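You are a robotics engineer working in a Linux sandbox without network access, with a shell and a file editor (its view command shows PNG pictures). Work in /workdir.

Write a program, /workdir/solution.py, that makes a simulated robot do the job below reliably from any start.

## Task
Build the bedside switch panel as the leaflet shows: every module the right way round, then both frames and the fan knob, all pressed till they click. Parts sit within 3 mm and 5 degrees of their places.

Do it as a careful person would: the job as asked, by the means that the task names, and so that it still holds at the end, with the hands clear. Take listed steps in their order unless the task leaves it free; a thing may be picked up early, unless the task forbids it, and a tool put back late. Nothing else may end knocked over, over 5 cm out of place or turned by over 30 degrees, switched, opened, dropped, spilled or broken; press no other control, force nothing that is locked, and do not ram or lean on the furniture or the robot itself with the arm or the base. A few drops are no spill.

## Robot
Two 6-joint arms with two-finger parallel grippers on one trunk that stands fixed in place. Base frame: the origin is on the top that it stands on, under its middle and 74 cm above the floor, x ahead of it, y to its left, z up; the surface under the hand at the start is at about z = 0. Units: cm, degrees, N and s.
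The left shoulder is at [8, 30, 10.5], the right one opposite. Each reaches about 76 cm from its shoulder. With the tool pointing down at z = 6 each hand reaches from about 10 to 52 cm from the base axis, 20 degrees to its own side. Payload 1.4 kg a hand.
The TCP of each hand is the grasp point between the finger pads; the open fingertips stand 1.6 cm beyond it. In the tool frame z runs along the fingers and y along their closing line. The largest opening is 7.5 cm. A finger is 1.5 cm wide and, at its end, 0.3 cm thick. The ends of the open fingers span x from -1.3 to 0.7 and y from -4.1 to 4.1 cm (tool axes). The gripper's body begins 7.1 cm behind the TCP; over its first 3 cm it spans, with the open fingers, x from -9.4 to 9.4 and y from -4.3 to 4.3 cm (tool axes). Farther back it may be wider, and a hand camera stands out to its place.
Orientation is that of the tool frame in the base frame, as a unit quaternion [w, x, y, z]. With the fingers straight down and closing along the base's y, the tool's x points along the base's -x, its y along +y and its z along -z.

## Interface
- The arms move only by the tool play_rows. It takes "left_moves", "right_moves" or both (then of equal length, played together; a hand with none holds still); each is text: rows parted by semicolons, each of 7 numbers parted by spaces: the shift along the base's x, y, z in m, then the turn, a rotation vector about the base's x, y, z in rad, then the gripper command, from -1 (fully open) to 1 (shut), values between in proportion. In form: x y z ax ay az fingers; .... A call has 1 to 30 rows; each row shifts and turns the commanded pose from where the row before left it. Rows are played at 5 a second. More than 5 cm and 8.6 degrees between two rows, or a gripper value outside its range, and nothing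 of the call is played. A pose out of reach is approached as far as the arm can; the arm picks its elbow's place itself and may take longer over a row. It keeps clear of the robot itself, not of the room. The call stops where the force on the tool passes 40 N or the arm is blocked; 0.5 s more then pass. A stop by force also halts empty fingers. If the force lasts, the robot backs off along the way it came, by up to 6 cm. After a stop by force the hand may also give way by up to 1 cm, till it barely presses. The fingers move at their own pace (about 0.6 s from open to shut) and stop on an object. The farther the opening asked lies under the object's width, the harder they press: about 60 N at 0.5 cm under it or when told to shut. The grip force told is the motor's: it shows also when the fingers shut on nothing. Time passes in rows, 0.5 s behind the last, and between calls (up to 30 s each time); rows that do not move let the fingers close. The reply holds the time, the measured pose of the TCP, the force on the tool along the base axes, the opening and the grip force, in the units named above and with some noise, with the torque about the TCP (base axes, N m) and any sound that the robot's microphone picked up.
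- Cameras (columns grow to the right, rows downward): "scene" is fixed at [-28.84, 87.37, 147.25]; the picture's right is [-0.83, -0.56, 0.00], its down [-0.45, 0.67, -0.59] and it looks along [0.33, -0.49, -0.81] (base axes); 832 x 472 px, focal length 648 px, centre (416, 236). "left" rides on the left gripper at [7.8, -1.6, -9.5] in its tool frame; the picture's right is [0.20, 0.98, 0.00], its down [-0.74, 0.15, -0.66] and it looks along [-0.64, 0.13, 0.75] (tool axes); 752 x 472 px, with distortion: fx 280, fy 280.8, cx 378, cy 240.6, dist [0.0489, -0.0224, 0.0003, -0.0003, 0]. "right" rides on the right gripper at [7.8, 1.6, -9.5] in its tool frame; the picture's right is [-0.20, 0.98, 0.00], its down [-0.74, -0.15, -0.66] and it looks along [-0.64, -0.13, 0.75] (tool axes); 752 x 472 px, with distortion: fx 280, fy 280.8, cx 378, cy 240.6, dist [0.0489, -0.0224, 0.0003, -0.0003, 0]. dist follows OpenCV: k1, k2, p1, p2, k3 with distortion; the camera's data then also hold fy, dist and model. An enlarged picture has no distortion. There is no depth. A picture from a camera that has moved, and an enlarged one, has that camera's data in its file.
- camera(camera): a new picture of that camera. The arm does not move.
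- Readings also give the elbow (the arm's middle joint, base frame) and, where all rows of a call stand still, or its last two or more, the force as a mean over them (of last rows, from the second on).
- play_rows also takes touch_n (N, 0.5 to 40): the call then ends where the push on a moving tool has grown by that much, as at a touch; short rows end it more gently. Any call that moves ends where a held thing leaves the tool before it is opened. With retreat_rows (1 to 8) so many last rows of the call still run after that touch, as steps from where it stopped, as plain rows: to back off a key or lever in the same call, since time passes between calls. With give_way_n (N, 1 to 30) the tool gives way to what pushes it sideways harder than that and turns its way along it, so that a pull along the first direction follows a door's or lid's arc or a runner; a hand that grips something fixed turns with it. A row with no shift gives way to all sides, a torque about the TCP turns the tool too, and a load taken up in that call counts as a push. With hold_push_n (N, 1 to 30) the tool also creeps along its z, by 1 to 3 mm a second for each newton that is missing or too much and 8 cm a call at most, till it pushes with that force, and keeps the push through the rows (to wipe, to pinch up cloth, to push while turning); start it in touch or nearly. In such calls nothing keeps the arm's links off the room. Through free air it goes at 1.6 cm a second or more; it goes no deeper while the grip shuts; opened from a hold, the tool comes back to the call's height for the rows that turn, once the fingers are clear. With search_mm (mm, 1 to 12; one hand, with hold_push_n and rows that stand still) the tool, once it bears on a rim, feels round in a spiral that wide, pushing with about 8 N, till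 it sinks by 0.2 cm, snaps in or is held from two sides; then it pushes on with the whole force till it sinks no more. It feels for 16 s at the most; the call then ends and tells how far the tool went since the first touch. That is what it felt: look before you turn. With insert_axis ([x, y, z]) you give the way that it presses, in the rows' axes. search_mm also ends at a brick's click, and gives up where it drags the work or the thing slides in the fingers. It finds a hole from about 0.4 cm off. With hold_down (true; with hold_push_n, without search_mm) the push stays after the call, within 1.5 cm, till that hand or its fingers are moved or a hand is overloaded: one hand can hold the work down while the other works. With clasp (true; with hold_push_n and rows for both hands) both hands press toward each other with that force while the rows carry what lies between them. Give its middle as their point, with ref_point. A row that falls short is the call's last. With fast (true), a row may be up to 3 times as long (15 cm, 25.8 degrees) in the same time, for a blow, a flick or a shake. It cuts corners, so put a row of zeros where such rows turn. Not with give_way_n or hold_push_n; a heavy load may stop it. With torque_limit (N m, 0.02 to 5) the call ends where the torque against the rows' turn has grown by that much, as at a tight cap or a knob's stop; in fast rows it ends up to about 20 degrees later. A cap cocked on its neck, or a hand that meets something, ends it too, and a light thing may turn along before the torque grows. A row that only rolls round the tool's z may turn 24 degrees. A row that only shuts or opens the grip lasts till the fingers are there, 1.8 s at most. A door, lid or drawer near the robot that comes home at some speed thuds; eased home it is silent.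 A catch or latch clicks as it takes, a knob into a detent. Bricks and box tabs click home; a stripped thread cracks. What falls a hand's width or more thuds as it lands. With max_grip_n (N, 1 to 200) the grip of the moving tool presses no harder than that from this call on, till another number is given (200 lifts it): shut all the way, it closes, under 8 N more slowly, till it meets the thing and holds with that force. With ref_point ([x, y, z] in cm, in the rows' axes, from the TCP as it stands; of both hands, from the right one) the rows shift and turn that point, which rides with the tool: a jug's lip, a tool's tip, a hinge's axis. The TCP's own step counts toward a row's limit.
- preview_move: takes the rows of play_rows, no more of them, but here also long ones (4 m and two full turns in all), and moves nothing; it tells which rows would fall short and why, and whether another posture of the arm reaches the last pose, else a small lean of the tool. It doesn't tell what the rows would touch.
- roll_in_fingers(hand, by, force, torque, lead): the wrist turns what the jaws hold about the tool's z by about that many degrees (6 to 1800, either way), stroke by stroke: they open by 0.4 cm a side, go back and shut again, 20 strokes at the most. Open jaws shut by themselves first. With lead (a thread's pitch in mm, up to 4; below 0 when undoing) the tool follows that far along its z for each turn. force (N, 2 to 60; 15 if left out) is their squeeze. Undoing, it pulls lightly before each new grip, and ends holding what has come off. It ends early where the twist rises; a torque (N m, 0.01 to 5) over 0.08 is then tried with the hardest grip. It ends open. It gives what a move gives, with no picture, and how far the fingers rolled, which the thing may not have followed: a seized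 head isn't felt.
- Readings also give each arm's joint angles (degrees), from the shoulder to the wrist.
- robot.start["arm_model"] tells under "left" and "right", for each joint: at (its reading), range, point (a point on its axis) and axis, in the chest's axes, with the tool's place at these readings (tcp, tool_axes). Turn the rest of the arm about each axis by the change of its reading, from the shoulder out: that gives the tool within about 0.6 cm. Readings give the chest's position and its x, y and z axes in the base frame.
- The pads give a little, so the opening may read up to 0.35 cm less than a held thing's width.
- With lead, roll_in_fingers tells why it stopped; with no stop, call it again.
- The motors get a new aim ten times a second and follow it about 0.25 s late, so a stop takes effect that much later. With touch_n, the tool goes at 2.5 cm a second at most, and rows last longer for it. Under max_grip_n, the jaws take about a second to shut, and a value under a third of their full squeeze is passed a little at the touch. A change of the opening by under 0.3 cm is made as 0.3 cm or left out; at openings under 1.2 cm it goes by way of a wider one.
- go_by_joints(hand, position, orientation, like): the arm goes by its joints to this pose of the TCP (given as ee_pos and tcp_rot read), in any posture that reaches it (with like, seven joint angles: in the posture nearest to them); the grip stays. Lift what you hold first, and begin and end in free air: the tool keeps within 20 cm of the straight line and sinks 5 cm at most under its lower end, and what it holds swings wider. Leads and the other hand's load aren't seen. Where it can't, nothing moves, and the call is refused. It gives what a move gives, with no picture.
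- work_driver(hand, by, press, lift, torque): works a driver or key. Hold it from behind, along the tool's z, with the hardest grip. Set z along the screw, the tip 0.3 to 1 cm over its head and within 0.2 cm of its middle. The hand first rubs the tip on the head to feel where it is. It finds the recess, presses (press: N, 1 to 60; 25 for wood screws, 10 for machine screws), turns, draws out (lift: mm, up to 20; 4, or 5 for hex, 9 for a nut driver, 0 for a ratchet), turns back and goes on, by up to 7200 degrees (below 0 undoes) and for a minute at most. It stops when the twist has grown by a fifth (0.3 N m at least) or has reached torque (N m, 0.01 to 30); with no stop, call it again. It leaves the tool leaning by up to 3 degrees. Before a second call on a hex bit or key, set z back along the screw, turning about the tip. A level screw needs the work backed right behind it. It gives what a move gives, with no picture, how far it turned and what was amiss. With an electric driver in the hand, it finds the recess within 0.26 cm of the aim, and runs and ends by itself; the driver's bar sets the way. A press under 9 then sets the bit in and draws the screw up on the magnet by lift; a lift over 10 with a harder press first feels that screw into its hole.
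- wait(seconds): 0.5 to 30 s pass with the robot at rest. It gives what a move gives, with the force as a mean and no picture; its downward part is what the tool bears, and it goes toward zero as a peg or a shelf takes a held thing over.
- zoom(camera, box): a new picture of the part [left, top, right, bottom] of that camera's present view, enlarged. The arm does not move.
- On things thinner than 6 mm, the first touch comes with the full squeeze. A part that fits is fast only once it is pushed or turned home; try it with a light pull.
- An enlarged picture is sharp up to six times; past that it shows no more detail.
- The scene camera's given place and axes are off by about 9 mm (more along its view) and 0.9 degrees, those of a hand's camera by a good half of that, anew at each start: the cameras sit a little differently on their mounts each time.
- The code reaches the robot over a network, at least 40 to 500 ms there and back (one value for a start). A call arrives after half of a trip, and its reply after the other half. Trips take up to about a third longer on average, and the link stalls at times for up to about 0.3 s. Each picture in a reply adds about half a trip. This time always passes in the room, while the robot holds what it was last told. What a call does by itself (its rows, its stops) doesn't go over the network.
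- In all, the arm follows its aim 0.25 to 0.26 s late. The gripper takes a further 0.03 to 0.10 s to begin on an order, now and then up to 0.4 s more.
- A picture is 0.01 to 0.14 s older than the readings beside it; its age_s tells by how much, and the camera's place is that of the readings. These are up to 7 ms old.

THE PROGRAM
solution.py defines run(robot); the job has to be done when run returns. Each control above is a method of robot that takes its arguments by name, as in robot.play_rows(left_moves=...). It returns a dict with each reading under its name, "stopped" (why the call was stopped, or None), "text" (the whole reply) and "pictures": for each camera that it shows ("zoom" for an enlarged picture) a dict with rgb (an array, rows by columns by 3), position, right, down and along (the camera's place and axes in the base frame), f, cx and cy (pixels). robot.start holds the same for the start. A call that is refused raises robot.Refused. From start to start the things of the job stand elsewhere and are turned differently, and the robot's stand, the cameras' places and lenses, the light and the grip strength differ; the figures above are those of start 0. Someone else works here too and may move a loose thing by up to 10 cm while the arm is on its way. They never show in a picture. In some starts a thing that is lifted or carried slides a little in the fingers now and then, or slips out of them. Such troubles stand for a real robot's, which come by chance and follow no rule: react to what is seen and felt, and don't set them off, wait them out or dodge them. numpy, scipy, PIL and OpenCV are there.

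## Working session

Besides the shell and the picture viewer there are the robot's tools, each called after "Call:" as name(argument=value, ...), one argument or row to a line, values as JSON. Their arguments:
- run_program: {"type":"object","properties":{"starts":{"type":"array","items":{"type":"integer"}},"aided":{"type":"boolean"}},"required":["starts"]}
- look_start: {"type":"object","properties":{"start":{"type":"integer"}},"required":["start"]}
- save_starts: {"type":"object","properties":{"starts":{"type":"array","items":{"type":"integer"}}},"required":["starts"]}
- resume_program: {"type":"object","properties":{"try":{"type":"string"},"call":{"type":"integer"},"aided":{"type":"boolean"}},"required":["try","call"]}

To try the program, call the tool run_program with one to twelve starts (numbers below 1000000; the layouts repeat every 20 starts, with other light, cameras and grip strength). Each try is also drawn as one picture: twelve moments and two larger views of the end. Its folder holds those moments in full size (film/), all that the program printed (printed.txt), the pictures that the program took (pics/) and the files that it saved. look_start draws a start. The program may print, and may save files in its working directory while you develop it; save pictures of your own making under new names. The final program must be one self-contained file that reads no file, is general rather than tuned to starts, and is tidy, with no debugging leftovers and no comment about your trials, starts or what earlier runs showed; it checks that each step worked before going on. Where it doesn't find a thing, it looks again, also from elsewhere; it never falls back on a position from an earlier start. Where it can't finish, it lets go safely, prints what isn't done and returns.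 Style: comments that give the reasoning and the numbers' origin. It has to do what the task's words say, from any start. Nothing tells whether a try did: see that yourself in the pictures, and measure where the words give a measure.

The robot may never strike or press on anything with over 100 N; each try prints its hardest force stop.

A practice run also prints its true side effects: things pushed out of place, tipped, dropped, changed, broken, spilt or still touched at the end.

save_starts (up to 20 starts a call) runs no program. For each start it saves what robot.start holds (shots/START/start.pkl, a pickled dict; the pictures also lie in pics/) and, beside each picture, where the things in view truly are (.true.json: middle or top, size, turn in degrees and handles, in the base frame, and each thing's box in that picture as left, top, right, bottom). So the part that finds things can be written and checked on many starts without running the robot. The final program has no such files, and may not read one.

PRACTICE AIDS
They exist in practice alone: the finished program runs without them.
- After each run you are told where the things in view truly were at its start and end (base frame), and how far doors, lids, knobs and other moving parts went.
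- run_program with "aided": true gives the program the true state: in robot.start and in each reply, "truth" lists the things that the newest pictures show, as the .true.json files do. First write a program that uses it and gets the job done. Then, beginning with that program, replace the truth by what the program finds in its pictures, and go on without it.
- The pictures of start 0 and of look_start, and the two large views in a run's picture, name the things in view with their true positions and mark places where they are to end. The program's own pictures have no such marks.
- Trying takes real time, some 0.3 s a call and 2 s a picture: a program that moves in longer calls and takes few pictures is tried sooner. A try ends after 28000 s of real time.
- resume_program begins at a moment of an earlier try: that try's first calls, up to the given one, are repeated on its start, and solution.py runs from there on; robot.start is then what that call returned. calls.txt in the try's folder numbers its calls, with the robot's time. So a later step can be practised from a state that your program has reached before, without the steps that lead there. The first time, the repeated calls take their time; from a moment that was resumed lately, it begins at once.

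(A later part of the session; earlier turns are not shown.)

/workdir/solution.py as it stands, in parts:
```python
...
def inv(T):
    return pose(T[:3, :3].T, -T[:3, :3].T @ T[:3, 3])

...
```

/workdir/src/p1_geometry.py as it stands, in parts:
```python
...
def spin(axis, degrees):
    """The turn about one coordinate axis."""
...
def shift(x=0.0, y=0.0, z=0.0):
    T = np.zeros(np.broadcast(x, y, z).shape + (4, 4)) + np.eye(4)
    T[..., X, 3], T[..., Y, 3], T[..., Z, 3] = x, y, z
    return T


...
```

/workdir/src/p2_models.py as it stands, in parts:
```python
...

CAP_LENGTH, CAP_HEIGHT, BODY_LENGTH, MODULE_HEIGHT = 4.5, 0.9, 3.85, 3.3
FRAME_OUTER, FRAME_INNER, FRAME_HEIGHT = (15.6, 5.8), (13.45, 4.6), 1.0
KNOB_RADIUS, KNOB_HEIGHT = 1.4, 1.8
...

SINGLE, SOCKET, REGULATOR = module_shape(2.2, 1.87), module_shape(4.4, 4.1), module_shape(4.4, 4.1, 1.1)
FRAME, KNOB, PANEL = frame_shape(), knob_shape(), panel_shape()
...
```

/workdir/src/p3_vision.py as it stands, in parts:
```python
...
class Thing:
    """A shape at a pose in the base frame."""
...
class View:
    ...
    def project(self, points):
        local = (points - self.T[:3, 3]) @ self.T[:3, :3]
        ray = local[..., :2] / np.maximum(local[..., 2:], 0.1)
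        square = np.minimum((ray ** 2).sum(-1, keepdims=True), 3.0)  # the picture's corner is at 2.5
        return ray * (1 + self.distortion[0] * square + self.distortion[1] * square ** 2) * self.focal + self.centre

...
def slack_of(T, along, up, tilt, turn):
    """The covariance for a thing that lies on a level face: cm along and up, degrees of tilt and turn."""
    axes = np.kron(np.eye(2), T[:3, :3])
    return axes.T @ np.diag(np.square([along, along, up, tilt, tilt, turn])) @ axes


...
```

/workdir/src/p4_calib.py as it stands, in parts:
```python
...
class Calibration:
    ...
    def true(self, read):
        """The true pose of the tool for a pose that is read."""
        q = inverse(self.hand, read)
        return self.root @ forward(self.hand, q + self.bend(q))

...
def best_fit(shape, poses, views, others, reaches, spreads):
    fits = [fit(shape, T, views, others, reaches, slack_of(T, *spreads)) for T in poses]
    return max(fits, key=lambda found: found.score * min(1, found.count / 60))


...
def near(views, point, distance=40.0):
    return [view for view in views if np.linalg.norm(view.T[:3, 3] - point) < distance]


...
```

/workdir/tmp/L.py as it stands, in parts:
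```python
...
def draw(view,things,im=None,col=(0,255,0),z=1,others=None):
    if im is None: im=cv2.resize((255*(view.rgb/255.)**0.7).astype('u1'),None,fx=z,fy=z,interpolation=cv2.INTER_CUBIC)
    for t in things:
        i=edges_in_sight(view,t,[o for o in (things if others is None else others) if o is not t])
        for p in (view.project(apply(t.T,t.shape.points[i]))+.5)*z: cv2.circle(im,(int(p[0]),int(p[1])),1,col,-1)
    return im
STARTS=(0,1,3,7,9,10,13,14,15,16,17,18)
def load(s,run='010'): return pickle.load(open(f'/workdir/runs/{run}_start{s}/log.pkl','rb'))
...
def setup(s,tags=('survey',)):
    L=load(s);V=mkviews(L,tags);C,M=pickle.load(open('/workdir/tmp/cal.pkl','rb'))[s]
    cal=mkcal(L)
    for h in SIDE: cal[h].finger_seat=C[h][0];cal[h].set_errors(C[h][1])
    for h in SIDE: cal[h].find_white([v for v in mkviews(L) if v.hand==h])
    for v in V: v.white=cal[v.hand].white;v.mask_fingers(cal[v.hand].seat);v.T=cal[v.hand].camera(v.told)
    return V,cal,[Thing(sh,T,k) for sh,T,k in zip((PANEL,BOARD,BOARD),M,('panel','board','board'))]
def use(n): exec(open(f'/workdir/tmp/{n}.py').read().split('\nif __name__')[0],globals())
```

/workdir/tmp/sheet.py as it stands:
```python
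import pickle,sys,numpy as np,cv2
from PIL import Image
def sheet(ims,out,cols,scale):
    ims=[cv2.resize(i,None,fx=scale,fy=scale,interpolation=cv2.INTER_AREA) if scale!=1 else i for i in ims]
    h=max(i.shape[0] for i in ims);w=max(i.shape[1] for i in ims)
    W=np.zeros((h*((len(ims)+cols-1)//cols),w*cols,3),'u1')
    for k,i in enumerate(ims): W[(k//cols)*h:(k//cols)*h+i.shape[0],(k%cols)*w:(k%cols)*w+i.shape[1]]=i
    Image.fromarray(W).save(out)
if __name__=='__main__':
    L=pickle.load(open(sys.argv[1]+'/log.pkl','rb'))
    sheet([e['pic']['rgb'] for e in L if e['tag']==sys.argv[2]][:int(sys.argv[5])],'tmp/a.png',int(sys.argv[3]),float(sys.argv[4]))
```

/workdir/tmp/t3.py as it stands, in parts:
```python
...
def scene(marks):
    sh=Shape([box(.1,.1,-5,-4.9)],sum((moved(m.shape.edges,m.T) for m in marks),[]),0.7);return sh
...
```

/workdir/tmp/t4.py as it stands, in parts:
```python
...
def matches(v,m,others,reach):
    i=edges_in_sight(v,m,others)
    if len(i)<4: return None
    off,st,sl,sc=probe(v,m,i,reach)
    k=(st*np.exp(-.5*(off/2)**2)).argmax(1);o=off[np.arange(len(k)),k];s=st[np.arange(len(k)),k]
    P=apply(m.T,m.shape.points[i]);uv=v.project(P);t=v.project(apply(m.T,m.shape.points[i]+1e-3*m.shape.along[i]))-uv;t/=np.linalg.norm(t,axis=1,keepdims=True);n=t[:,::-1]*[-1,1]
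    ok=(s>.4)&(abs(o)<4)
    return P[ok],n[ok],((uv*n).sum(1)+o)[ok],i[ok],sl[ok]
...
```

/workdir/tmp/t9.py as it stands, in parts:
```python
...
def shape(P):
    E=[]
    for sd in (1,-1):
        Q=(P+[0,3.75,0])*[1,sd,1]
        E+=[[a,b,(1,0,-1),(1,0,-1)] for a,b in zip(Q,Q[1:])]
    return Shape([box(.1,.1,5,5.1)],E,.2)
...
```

View /workdir/tmp/a.png

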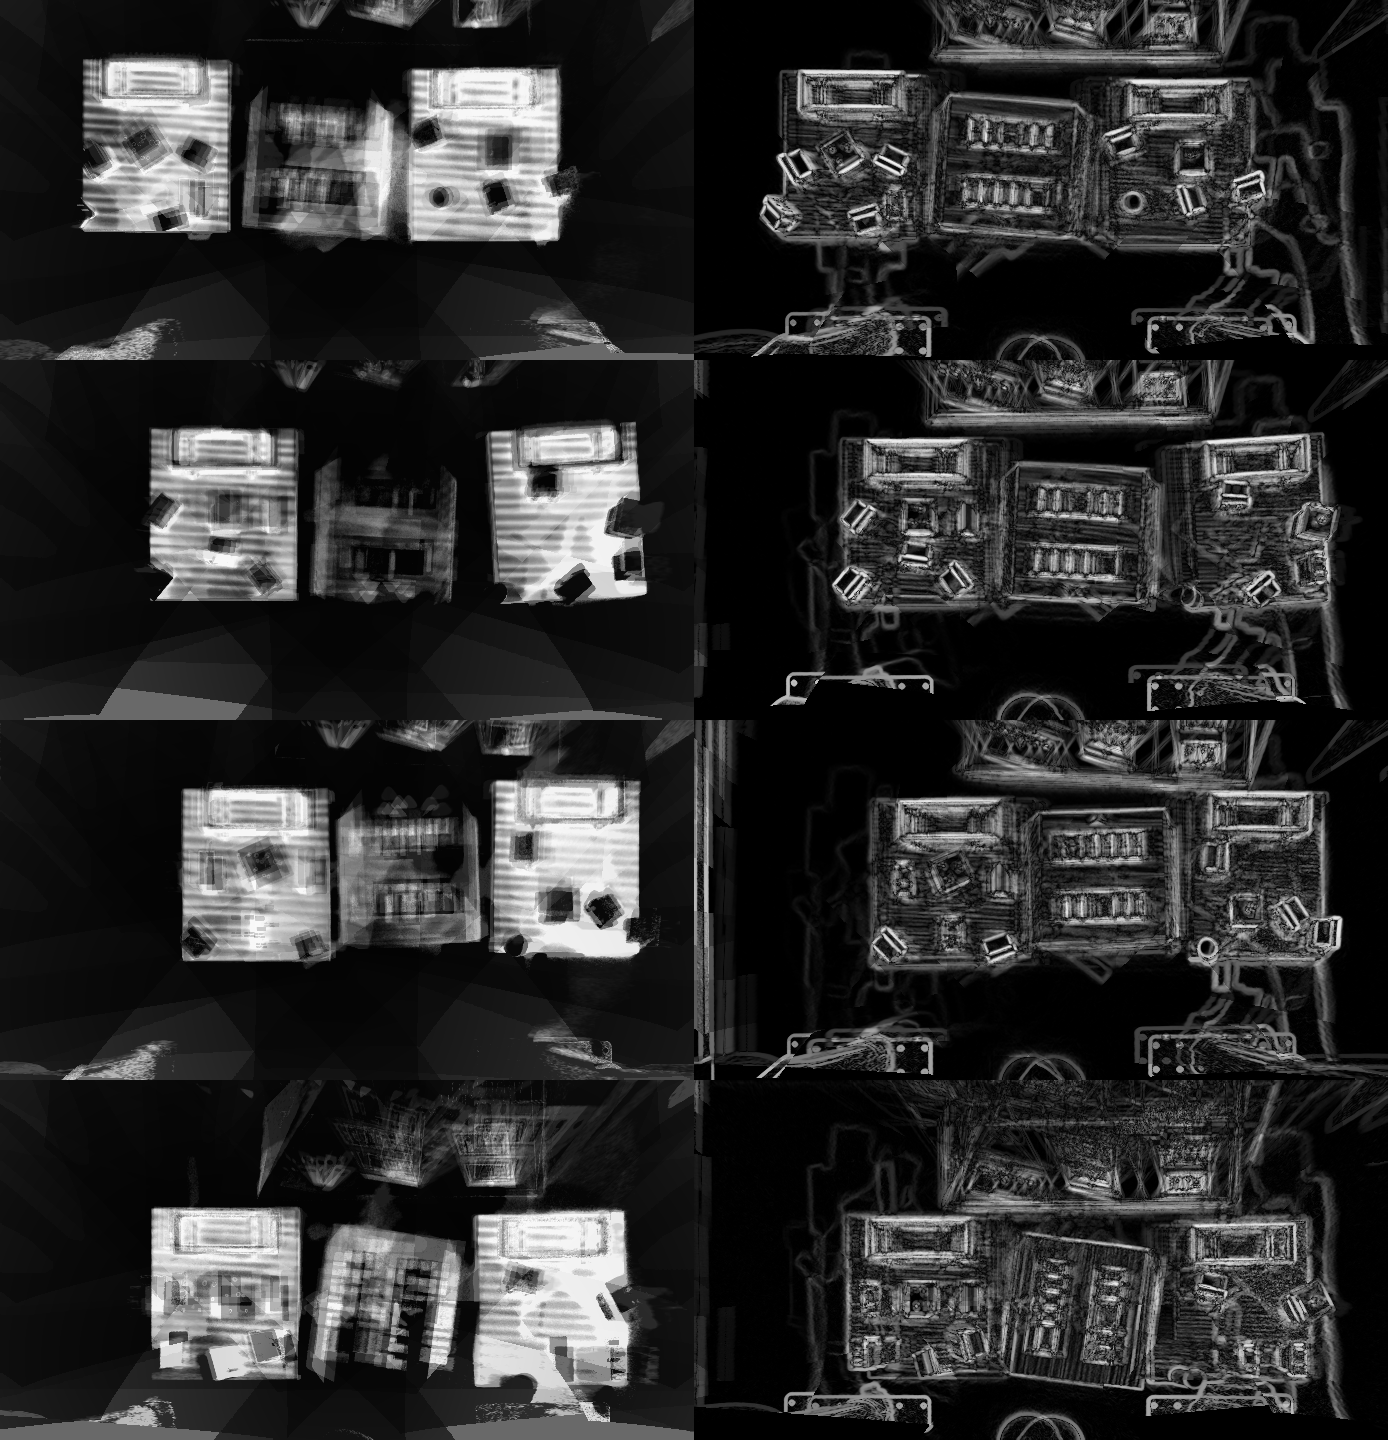

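```bash
cd /workdir; export OMP_NUM_THREADS=1; cat > tmp/t10.py <<'E'
exec(open('/workdir/tmp/L.py').read());use('t4')
def shape_of(n): return {'socket module':SOCKET,'fan regulator':REGULATOR,'cover frame':FRAME,'fan knob':KNOB}.get(n,SINGLE)
def guesses(t):
    sh=shape_of(t['name']);o=[]
    for tl in ({0} if t['tilt']<5 else {t['tilt'],-t['tilt']}):
        o.append(shift(*t['centre'])@spin(Z,t['yaw'])@spin(Y,tl)@shift(*-sh.middle))
    return sh,o
def truth_things(V):
    out=[]
    for t in V[-1].truth:
        if t['name'] in('switch panel','parts board','leaflet'): continue
        sh,G=guesses(t);f=best_fit(sh,G,near(V,np.array(t['centre']),35),[],(.5,.3,.2),(.3,.15,3,3))
        th=Thing(sh,f.T,t['name']);th.score=f.score;th.truth=t;out.append(th)
    return out
if __name__=='__main__':
  rows={}
  for s in STARTS:
    V,cal,M=setup(s,('survey','close'));P=truth_things([v for v in V if v.tag=='survey'])
    print(s,' '.join('%s:%d:%.2f'%(p.kind[:3],p.truth['tilt'],p.score) for p in P))
    for v in V:
        if v.tag!='close': continue
        for p in P:
            if np.linalg.norm(p.middle-v.T[:3,3])>26: continue
            oth=[o for o in P+M if o is not p]
            f=fit(p.shape,p.T,[v],oth,(.4,.25,.15,.1),slack_of(p.T,.2,.05,.5 if p.truth['tilt'] in(0,86) else 3,2))
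            if f.score<.6 or f.count<50: continue
            t=Thing(p.shape,f.T);Pw,n,d,i,sl=matches(v,t,oth,.12);r=d-(v.project(Pw)*n).sum(1);q=p.shape.points[i];a=abs(p.shape.along[i]);sc=np.linalg.norm(sl[:,:3],axis=1)
            sx,sy=np.sign(q[:,0]),np.sign(q[:,1])
            if p.shape is FRAME:
                outer=(abs(q[:,0])>7.79)|(abs(q[:,1])>2.89);J=np.c_[outer*sx*sl[:,0]/2,outer*sy*sl[:,1]/2,~outer*sx*sl[:,0]/2,~outer*sy*sl[:,1]/2,-1.*(q[:,2]<-FRAME_HEIGHT+.01)*sl[:,2]]
            elif p.shape is KNOB: J=np.c_[(q[:,:2]*sl[:,:2]).sum(1)/KNOB_RADIUS*(q[:,2]==0),(q[:,:2]*sl[:,:2]).sum(1)/KNOB_RADIUS*(q[:,2]<0),-1.*(q[:,2]<-KNOB_HEIGHT+.01)*sl[:,2]]
            else:
                cap=q[:,2]>-CAP_HEIGHT-.001;J=np.c_[cap*sx*sl[:,0]/2,cap*sy*sl[:,1]/2,-1.*(abs(q[:,2]+CAP_HEIGHT)<.001)*sl[:,2],~cap*sx*sl[:,0]/2,~cap*sy*sl[:,1]/2,-1.*(q[:,2]<-MODULE_HEIGHT+.01)*sl[:,2]]
            R=np.c_[sl,J,r]/sc[:,None];R*=(1/(1+(R[:,-1:]/.04)**2))**.5
            Lp=np.linalg.cholesky(inv(slack_of(p.T,1,.1,.5 if p.truth['tilt']==0 else 2,5))).T*.1
            R=np.r_[R,np.c_[Lp,np.zeros((6,R.shape[1]-7)),-Lp@gap(p.T,f.T)]]
            R=R[:,6:]-R[:,:6]@np.linalg.lstsq(R[:,:6],R[:,6:],rcond=None)[0];rows.setdefault(p.kind if p.shape is not SINGLE else 'single',[]).append(R)
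  for k,R in rows.items():
    A=np.concatenate(R);print(k,len(R),np.linalg.lstsq(A[:,:-1],A[:,-1],rcond=None)[0].round(3).tolist())
E
python3 tmp/t10.py
```

```text
0 lam:86:0.47 lam:86:0.54 fan:0:0.49 pri:86:0.47 lam:0:0.53 cha:75:0.21 ser:86:0.46 bla:86:0.48 lam:86:0.49 soc:0:0.55 cov:0:0.56 cov:0:0.46 fan:0:0.51
1 lam:86:0.50 lam:0:0.54 fan:0:0.50 pri:86:0.56 lam:89:0.25 cha:86:0.52 ser:0:0.62 bla:86:0.54 lam:86:0.45 soc:0:0.54 cov:0:0.57 cov:0:0.41 fan:22:0.35
3 lam:86:0.52 lam:0:0.55 fan:0:0.52 pri:86:0.52 lam:84:0.21 cha:86:0.48 ser:86:0.52 bla:0:0.48 lam:86:0.46 soc:0:0.49 cov:0:0.50 cov:0:0.54 fan:31:0.48
7 lam:0:0.54 lam:86:0.52 fan:0:0.53 pri:86:0.53 lam:86:0.50 cha:86:0.58 ser:86:0.52 bla:0:0.48 lam:86:0.49 soc:0:0.51 cov:0:0.53 cov:0:0.57 fan:29:0.37
9 lam:86:0.51 lam:86:0.65 fan:0:0.55 pri:0:0.58 lam:106:0.57 cha:86:0.58 ser:86:0.50 bla:86:0.40 lam:0:0.46 soc:0:0.62 cov:0:0.56 cov:0:0.49 fan:0:0.47
10 lam:86:0.51 lam:0:0.50 fan:0:0.45 pri:0:0.53 lam:86:0.45 cha:86:0.56 ser:86:0.52 bla:0:0.60 lam:86:0.37 soc:0:0.19 cov:0:0.42 cov:0:0.53 fan:0:0.56
13 lam:0:0.71 lam:0:0.56 fan:0:0.56 pri:86:0.93 lam:86:0.52 ser:0:0.78 bla:0:0.35 lam:86:0.59 soc:0:0.50 cov:0:0.40 cov:0:0.58 fan:0:0.00
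14 lam:86:0.53 lam:0:0.57 fan:0:0.50 pri:0:0.52 lam:86:0.59 cha:86:0.51 ser:0:0.53 bla:0:0.48 lam:86:0.52 soc:0:0.55 cov:0:0.47 cov:0:0.47 fan:0:0.56
15 lam:86:0.73 lam:86:0.38 fan:0:0.61 pri:86:0.37 lam:86:0.49 cha:0:0.67 ser:86:0.56 bla:86:0.42 lam:86:0.55 soc:0:0.36 cov:0:0.38 cov:0:0.60 fan:0:0.71
16 lam:0:0.61 lam:0:0.54 fan:0:0.41 pri:0:0.52 lam:0:0.46 cha:86:0.54 ser:86:0.43 bla:0:0.46 lam:0:0.44 soc:0:0.43 cov:0:0.43 cov:0:0.45 fan:0:0.36
17 lam:0:0.58 lam:0:0.49 fan:0:0.46 pri:86:0.44 cha:86:0.59 ser:86:0.46 bla:64:0.37 lam:86:0.39 soc:0:0.48 cov:0:0.46 cov:0:0.50 fan:0:0.55
18 lam:86:0.58 lam:86:0.57 fan:0:0.48 pri:86:0.53 lam:0:0.55 cha:86:0.58 ser:0:0.50 bla:86:0.47 lam:86:0.43 soc:0:0.51 cov:0:0.58 cov:0:0.42 fan:0:0.51
single 103 [-0.04, -0.012, 0.057, -0.025, -0.046, -0.019]
socket module 28 [-0.039, -0.041, 0.114, -0.036, -0.059, 0.06]
cover frame 40 [-0.008, -0.003, 0.004, 0.056, -0.042]
fan regulator 21 [-0.029, -0.024, 0.123, -0.048, -0.055, -0.053]
```

```bash
cd /workdir; export OMP_NUM_THREADS=1; sed -i 's/= 4.5, 0.9, 3.85, 3.3/= 4.47, 1.0, 3.78, 3.3/; s/module_shape(2.2, 1.87), module_shape(4.4, 4.1), module_shape(4.4, 4.1, 1.1)/module_shape(2.16, 1.83), module_shape(4.37, 4.04), module_shape(4.37, 4.04, 1.1)/; s/(15.6, 5.8), (13.45, 4.6), 1.0/(15.59, 5.8), (13.45, 4.66), 0.96/' src/p2_models.py; python3 tmp/t10.py | tail -7
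python3 - <<'E'
exec(open('/workdir/tmp/L.py').read());use('t10')
ims=[]
for s in (14,):
    V,cal,M=setup(s,('survey','close'));P=truth_things([v for v in V if v.tag=='survey'])
    for v in V:
        if v.tag!='close': continue
        Q=[Thing(p.shape,fit(p.shape,p.T,[v],[o for o in P+M if o is not p],(.4,.25,.15,.1),slack_of(p.T,.2,.1,1,2)).T) for p in P]
        ims.append(draw(v,Q,z=1))
sheet(ims[:6],'tmp/a.png',2,1)
E
```

```text
16 lam:0:0.66 lam:0:0.56 fan:0:0.42 pri:0:0.54 lam:0:0.51 cha:86:0.60 ser:86:0.50 bla:0:0.48 lam:0:0.44 soc:0:0.44 cov:0:0.42 cov:0:0.45 fan:0:0.36
17 lam:0:0.62 lam:0:0.49 fan:0:0.52 pri:86:0.49 cha:86:0.68 ser:86:0.52 bla:64:0.37 lam:86:0.42 soc:0:0.52 cov:0:0.48 cov:0:0.50 fan:0:0.55
18 lam:86:0.63 lam:86:0.61 fan:0:0.49 pri:86:0.60 lam:0:0.57 cha:86:0.69 ser:0:0.52 bla:86:0.48 lam:86:0.46 soc:0:0.55 cov:0:0.57 cov:0:0.45 fan:0:0.51
single 129 [-0.022, 0.001, 0.021, -0.006, -0.019, -0.035]
socket module 28 [-0.022, -0.023, 0.03, -0.01, -0.026, -0.034]
cover frame 41 [0.001, -0.001, 0.003, 0.031, -0.028]
fan regulator 24 [-0.017, -0.002, 0.041, -0.008, -0.032, -0.073]
```

View /workdir/tmp/a.png

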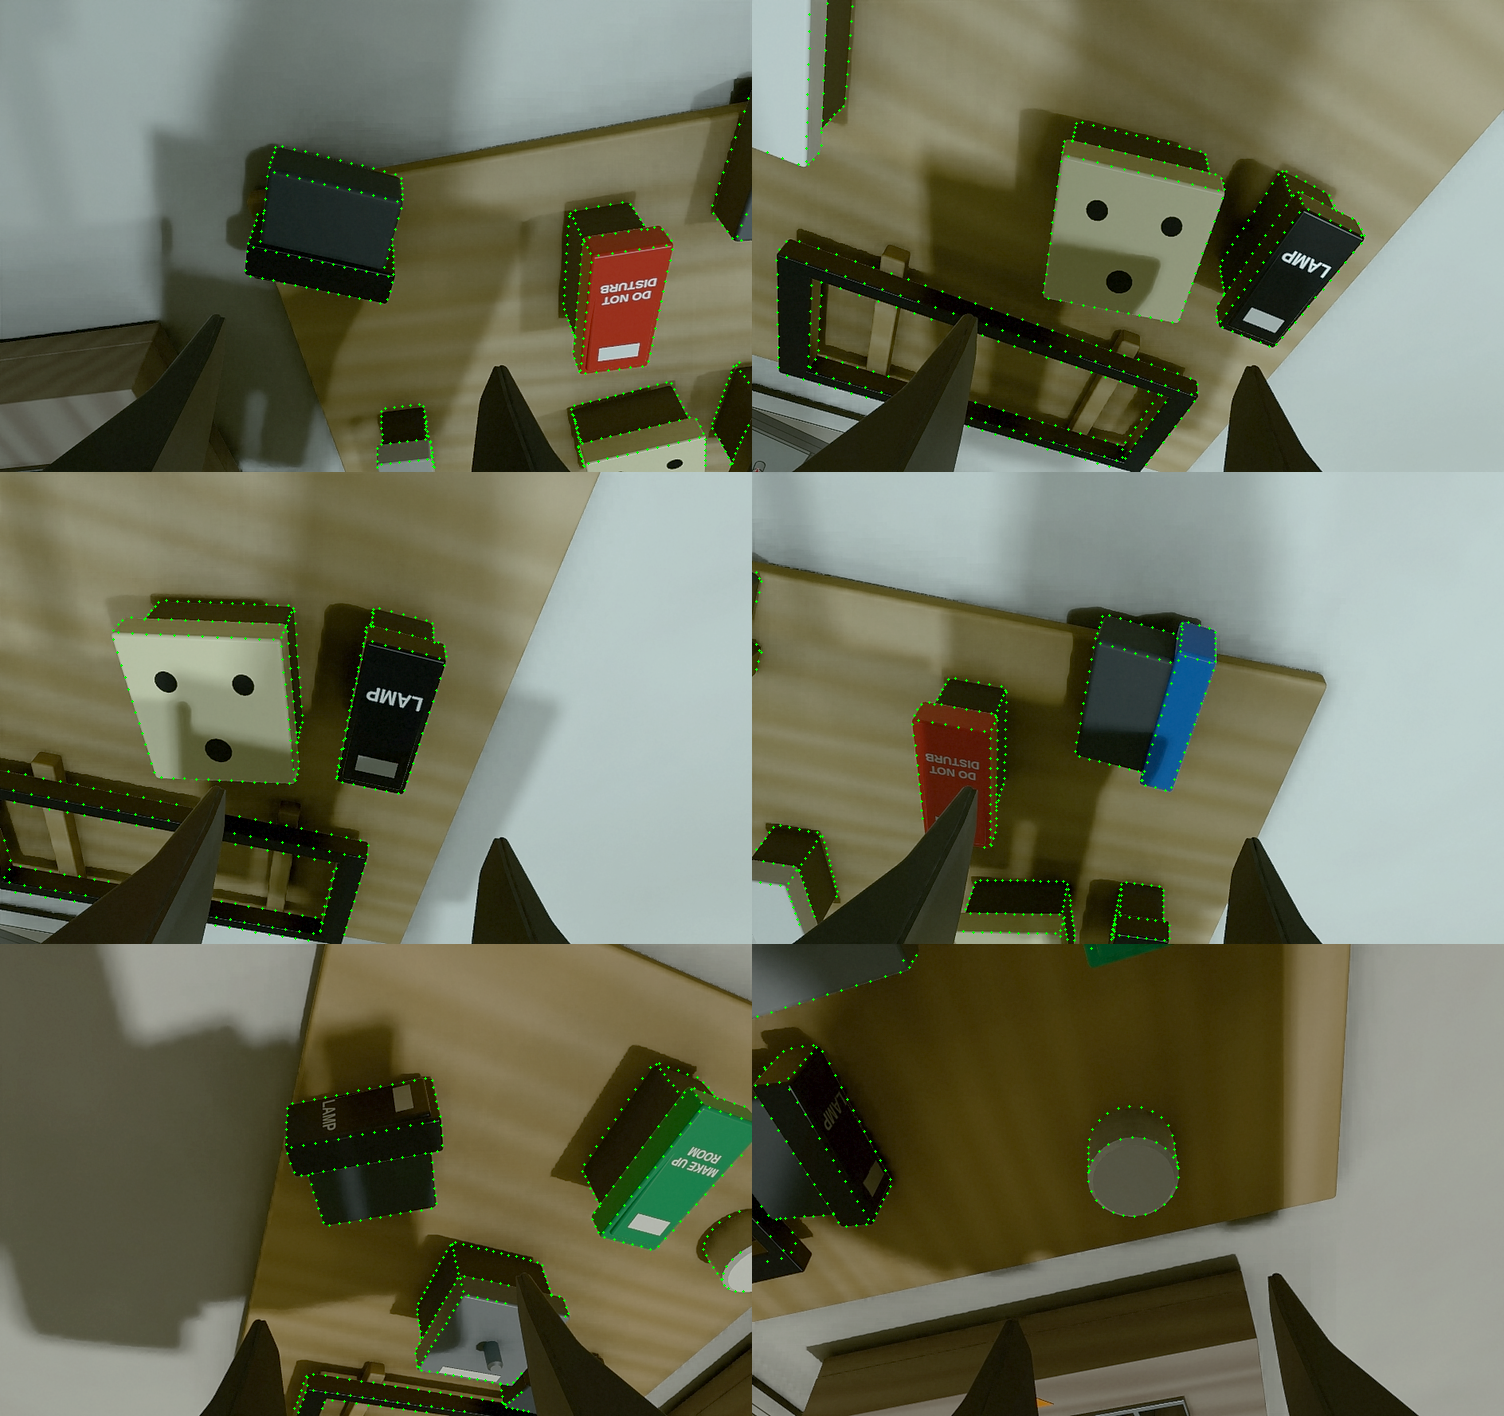

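```bash
cd /workdir; export OMP_NUM_THREADS=1; sed -i 's/= 4.47, 1.0, 3.78, 3.3/= 4.47, 1.03, 3.76, 3.25/; s/module_shape(2.16, 1.83), module_shape(4.37, 4.04), module_shape(4.37, 4.04, 1.1)/module_shape(2.14, 1.82), module_shape(4.35, 4.03), module_shape(4.35, 4.03, 1.1)/; s/(13.45, 4.66), 0.96/(13.45, 4.7), 0.93/' src/p2_models.py; python3 tmp/t10.py | tail -4
python3 - <<'E'
import json,glob,pickle,numpy as np
for s in range(20):
    T=json.load(open(glob.glob(f'/workdir/shots/{s}/pics/*scene.true.json')[0]))
    T=T['things'] if isinstance(T,dict) and 'things' in T else T
    print(s,[(t['name'][:5],t['centre'],t['yaw']) for t in T if t['name'] in('leaflet','switch panel','parts board')], [t['size'] for t in T if t['name']=='leaflet'] if s==0 else '')
E
```

```text
single 131 [-0.01, 0.002, 0.01, 0.002, -0.01, -0.01]
socket module 28 [-0.007, -0.014, 0.003, 0.002, -0.019, -0.029]
cover frame 41 [0.014, 0.007, 0.016, 0.015, -0.002]
fan regulator 24 [-0.006, 0.001, 0.014, -0.005, -0.021, -0.012]
0 [('switc', [32.8, 4.7, 2.1], -94.0), ('parts', [36.2, 28.6, 0.8], -90.0), ('parts', [34.9, -20.6, 0.8], -90.0)] []
1 [('switc', [28.6, -0.6, 2.1], -90.0), ('parts', [35.2, -23.8, 0.8], -91.0), ('parts', [34.8, 23.2, 0.8], -91.0)] 
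2 [('switc', [36.1, -1.3, 2.1], -98.0), ('parts', [34.9, -25.5, 0.8], -90.0), ('parts', [34.9, 23.5, 0.8], -90.0)] 
3 [('switc', [26.0, -6.8, 2.1], 179.0), ('parts', [34.9, -30.5, 0.8], -90.0), ('parts', [35.9, 18.2, 0.8], -90.0)] 
4 [('switc', [33.8, -2.2, 2.1], -94.0), ('parts', [34.8, 24.7, 0.8], -89.0), ('parts', [34.9, -25.5, 0.8], -90.0), ('leafl', [60.9, 7.6, 13.3], -95.0)] 
5 [('switc', [33.3, -1.3, 2.1], -81.0), ('parts', [34.9, -25.5, 0.8], -90.0), ('parts', [34.9, 23.5, 0.8], -90.0), ('leafl', [61.7, -7.1, 13.3], -91.0)] 
6 [('switc', [27.8, -0.9, 2.1], -97.0), ('parts', [35.1, -25.9, 0.8], -92.0), ('parts', [34.9, 23.5, 0.8], -90.0)] 
7 [('switc', [31.6, -5.5, 2.1], -93.0), ('parts', [35.2, -33.1, 0.8], -86.0), ('parts', [34.9, 18.5, 0.8], -90.0)] 
8 [('switc', [29.2, -0.4, 2.1], -93.0), ('parts', [35.1, -26.0, 0.8], -90.0), ('parts', [34.9, 23.5, 0.8], -90.0), ('leafl', [60.4, -1.6, 13.3], -92.0)] 
9 [('switc', [29.4, 8.6, 2.1], -90.0), ('parts', [35.4, 33.6, 0.8], -88.0), ('parts', [34.7, -15.9, 0.8], -95.0)] 
10 [('switc', [34.0, -9.1, 2.1], 91.0), ('parts', [36.0, -33.0, 0.8], -91.0), ('parts', [34.9, 13.5, 0.8], -90.0)] 
11 [('switc', [32.3, -6.4, 2.1], -91.0), ('parts', [29.9, -30.5, 0.8], -90.0), ('parts', [29.7, 17.5, 0.8], -94.0), ('leafl', [58.1, -12.0, 13.3], -90.0)] 
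12 [('switc', [36.0, -1.1, 2.1], -82.0), ('parts', [34.8, -26.2, 0.8], -91.0), ('parts', [34.9, 23.5, 0.8], -90.0)] 
13 [('switc', [23.1, -5.7, 2.1], 173.0), ('parts', [25.1, -30.7, 0.8], -89.0), ('parts', [25.8, 18.1, 0.8], -90.0), ('leafl', [50.4, -8.1, 13.3], -89.0)] 
14 [('switc', [35.9, 2.6, 2.1], -2.0), ('parts', [34.9, 28.5, 0.8], -90.0), ('parts', [34.4, -21.1, 0.8], -93.0), ('leafl', [59.9, 6.5, 13.3], -91.0)] 
15 [('switc', [24.9, -10.0, 2.1], -92.0), ('parts', [30.6, -35.8, 0.8], -89.0), ('parts', [29.9, 13.5, 0.8], -90.0)] 
16 [('switc', [33.9, 4.9, 2.1], -94.0), ('parts', [34.9, 28.5, 0.8], -90.0), ('parts', [35.5, -23.2, 0.8], -98.0)] 
17 [('switc', [27.9, -1.4, 2.1], -91.0), ('parts', [35.5, 25.5, 0.8], -83.0), ('parts', [35.0, -25.0, 0.8], -92.0), ('leafl', [62.8, -2.6, 13.3], -90.0)] 
18 [('switc', [33.3, 3.2, 2.1], -89.0), ('parts', [35.4, 29.9, 0.8], -85.0), ('parts', [35.3, -21.5, 0.8], -93.0), ('leafl', [62.1, 3.8, 13.3], -89.0)] 
19 [('switc', [31.3, -1.1, 2.1], -86.0), ('parts', [35.5, 24.1, 0.8], -89.0), ('parts', [34.9, -25.5, 0.8], -90.0), ('leafl', [61.8, -5.4, 13.3], -89.0)] 
```

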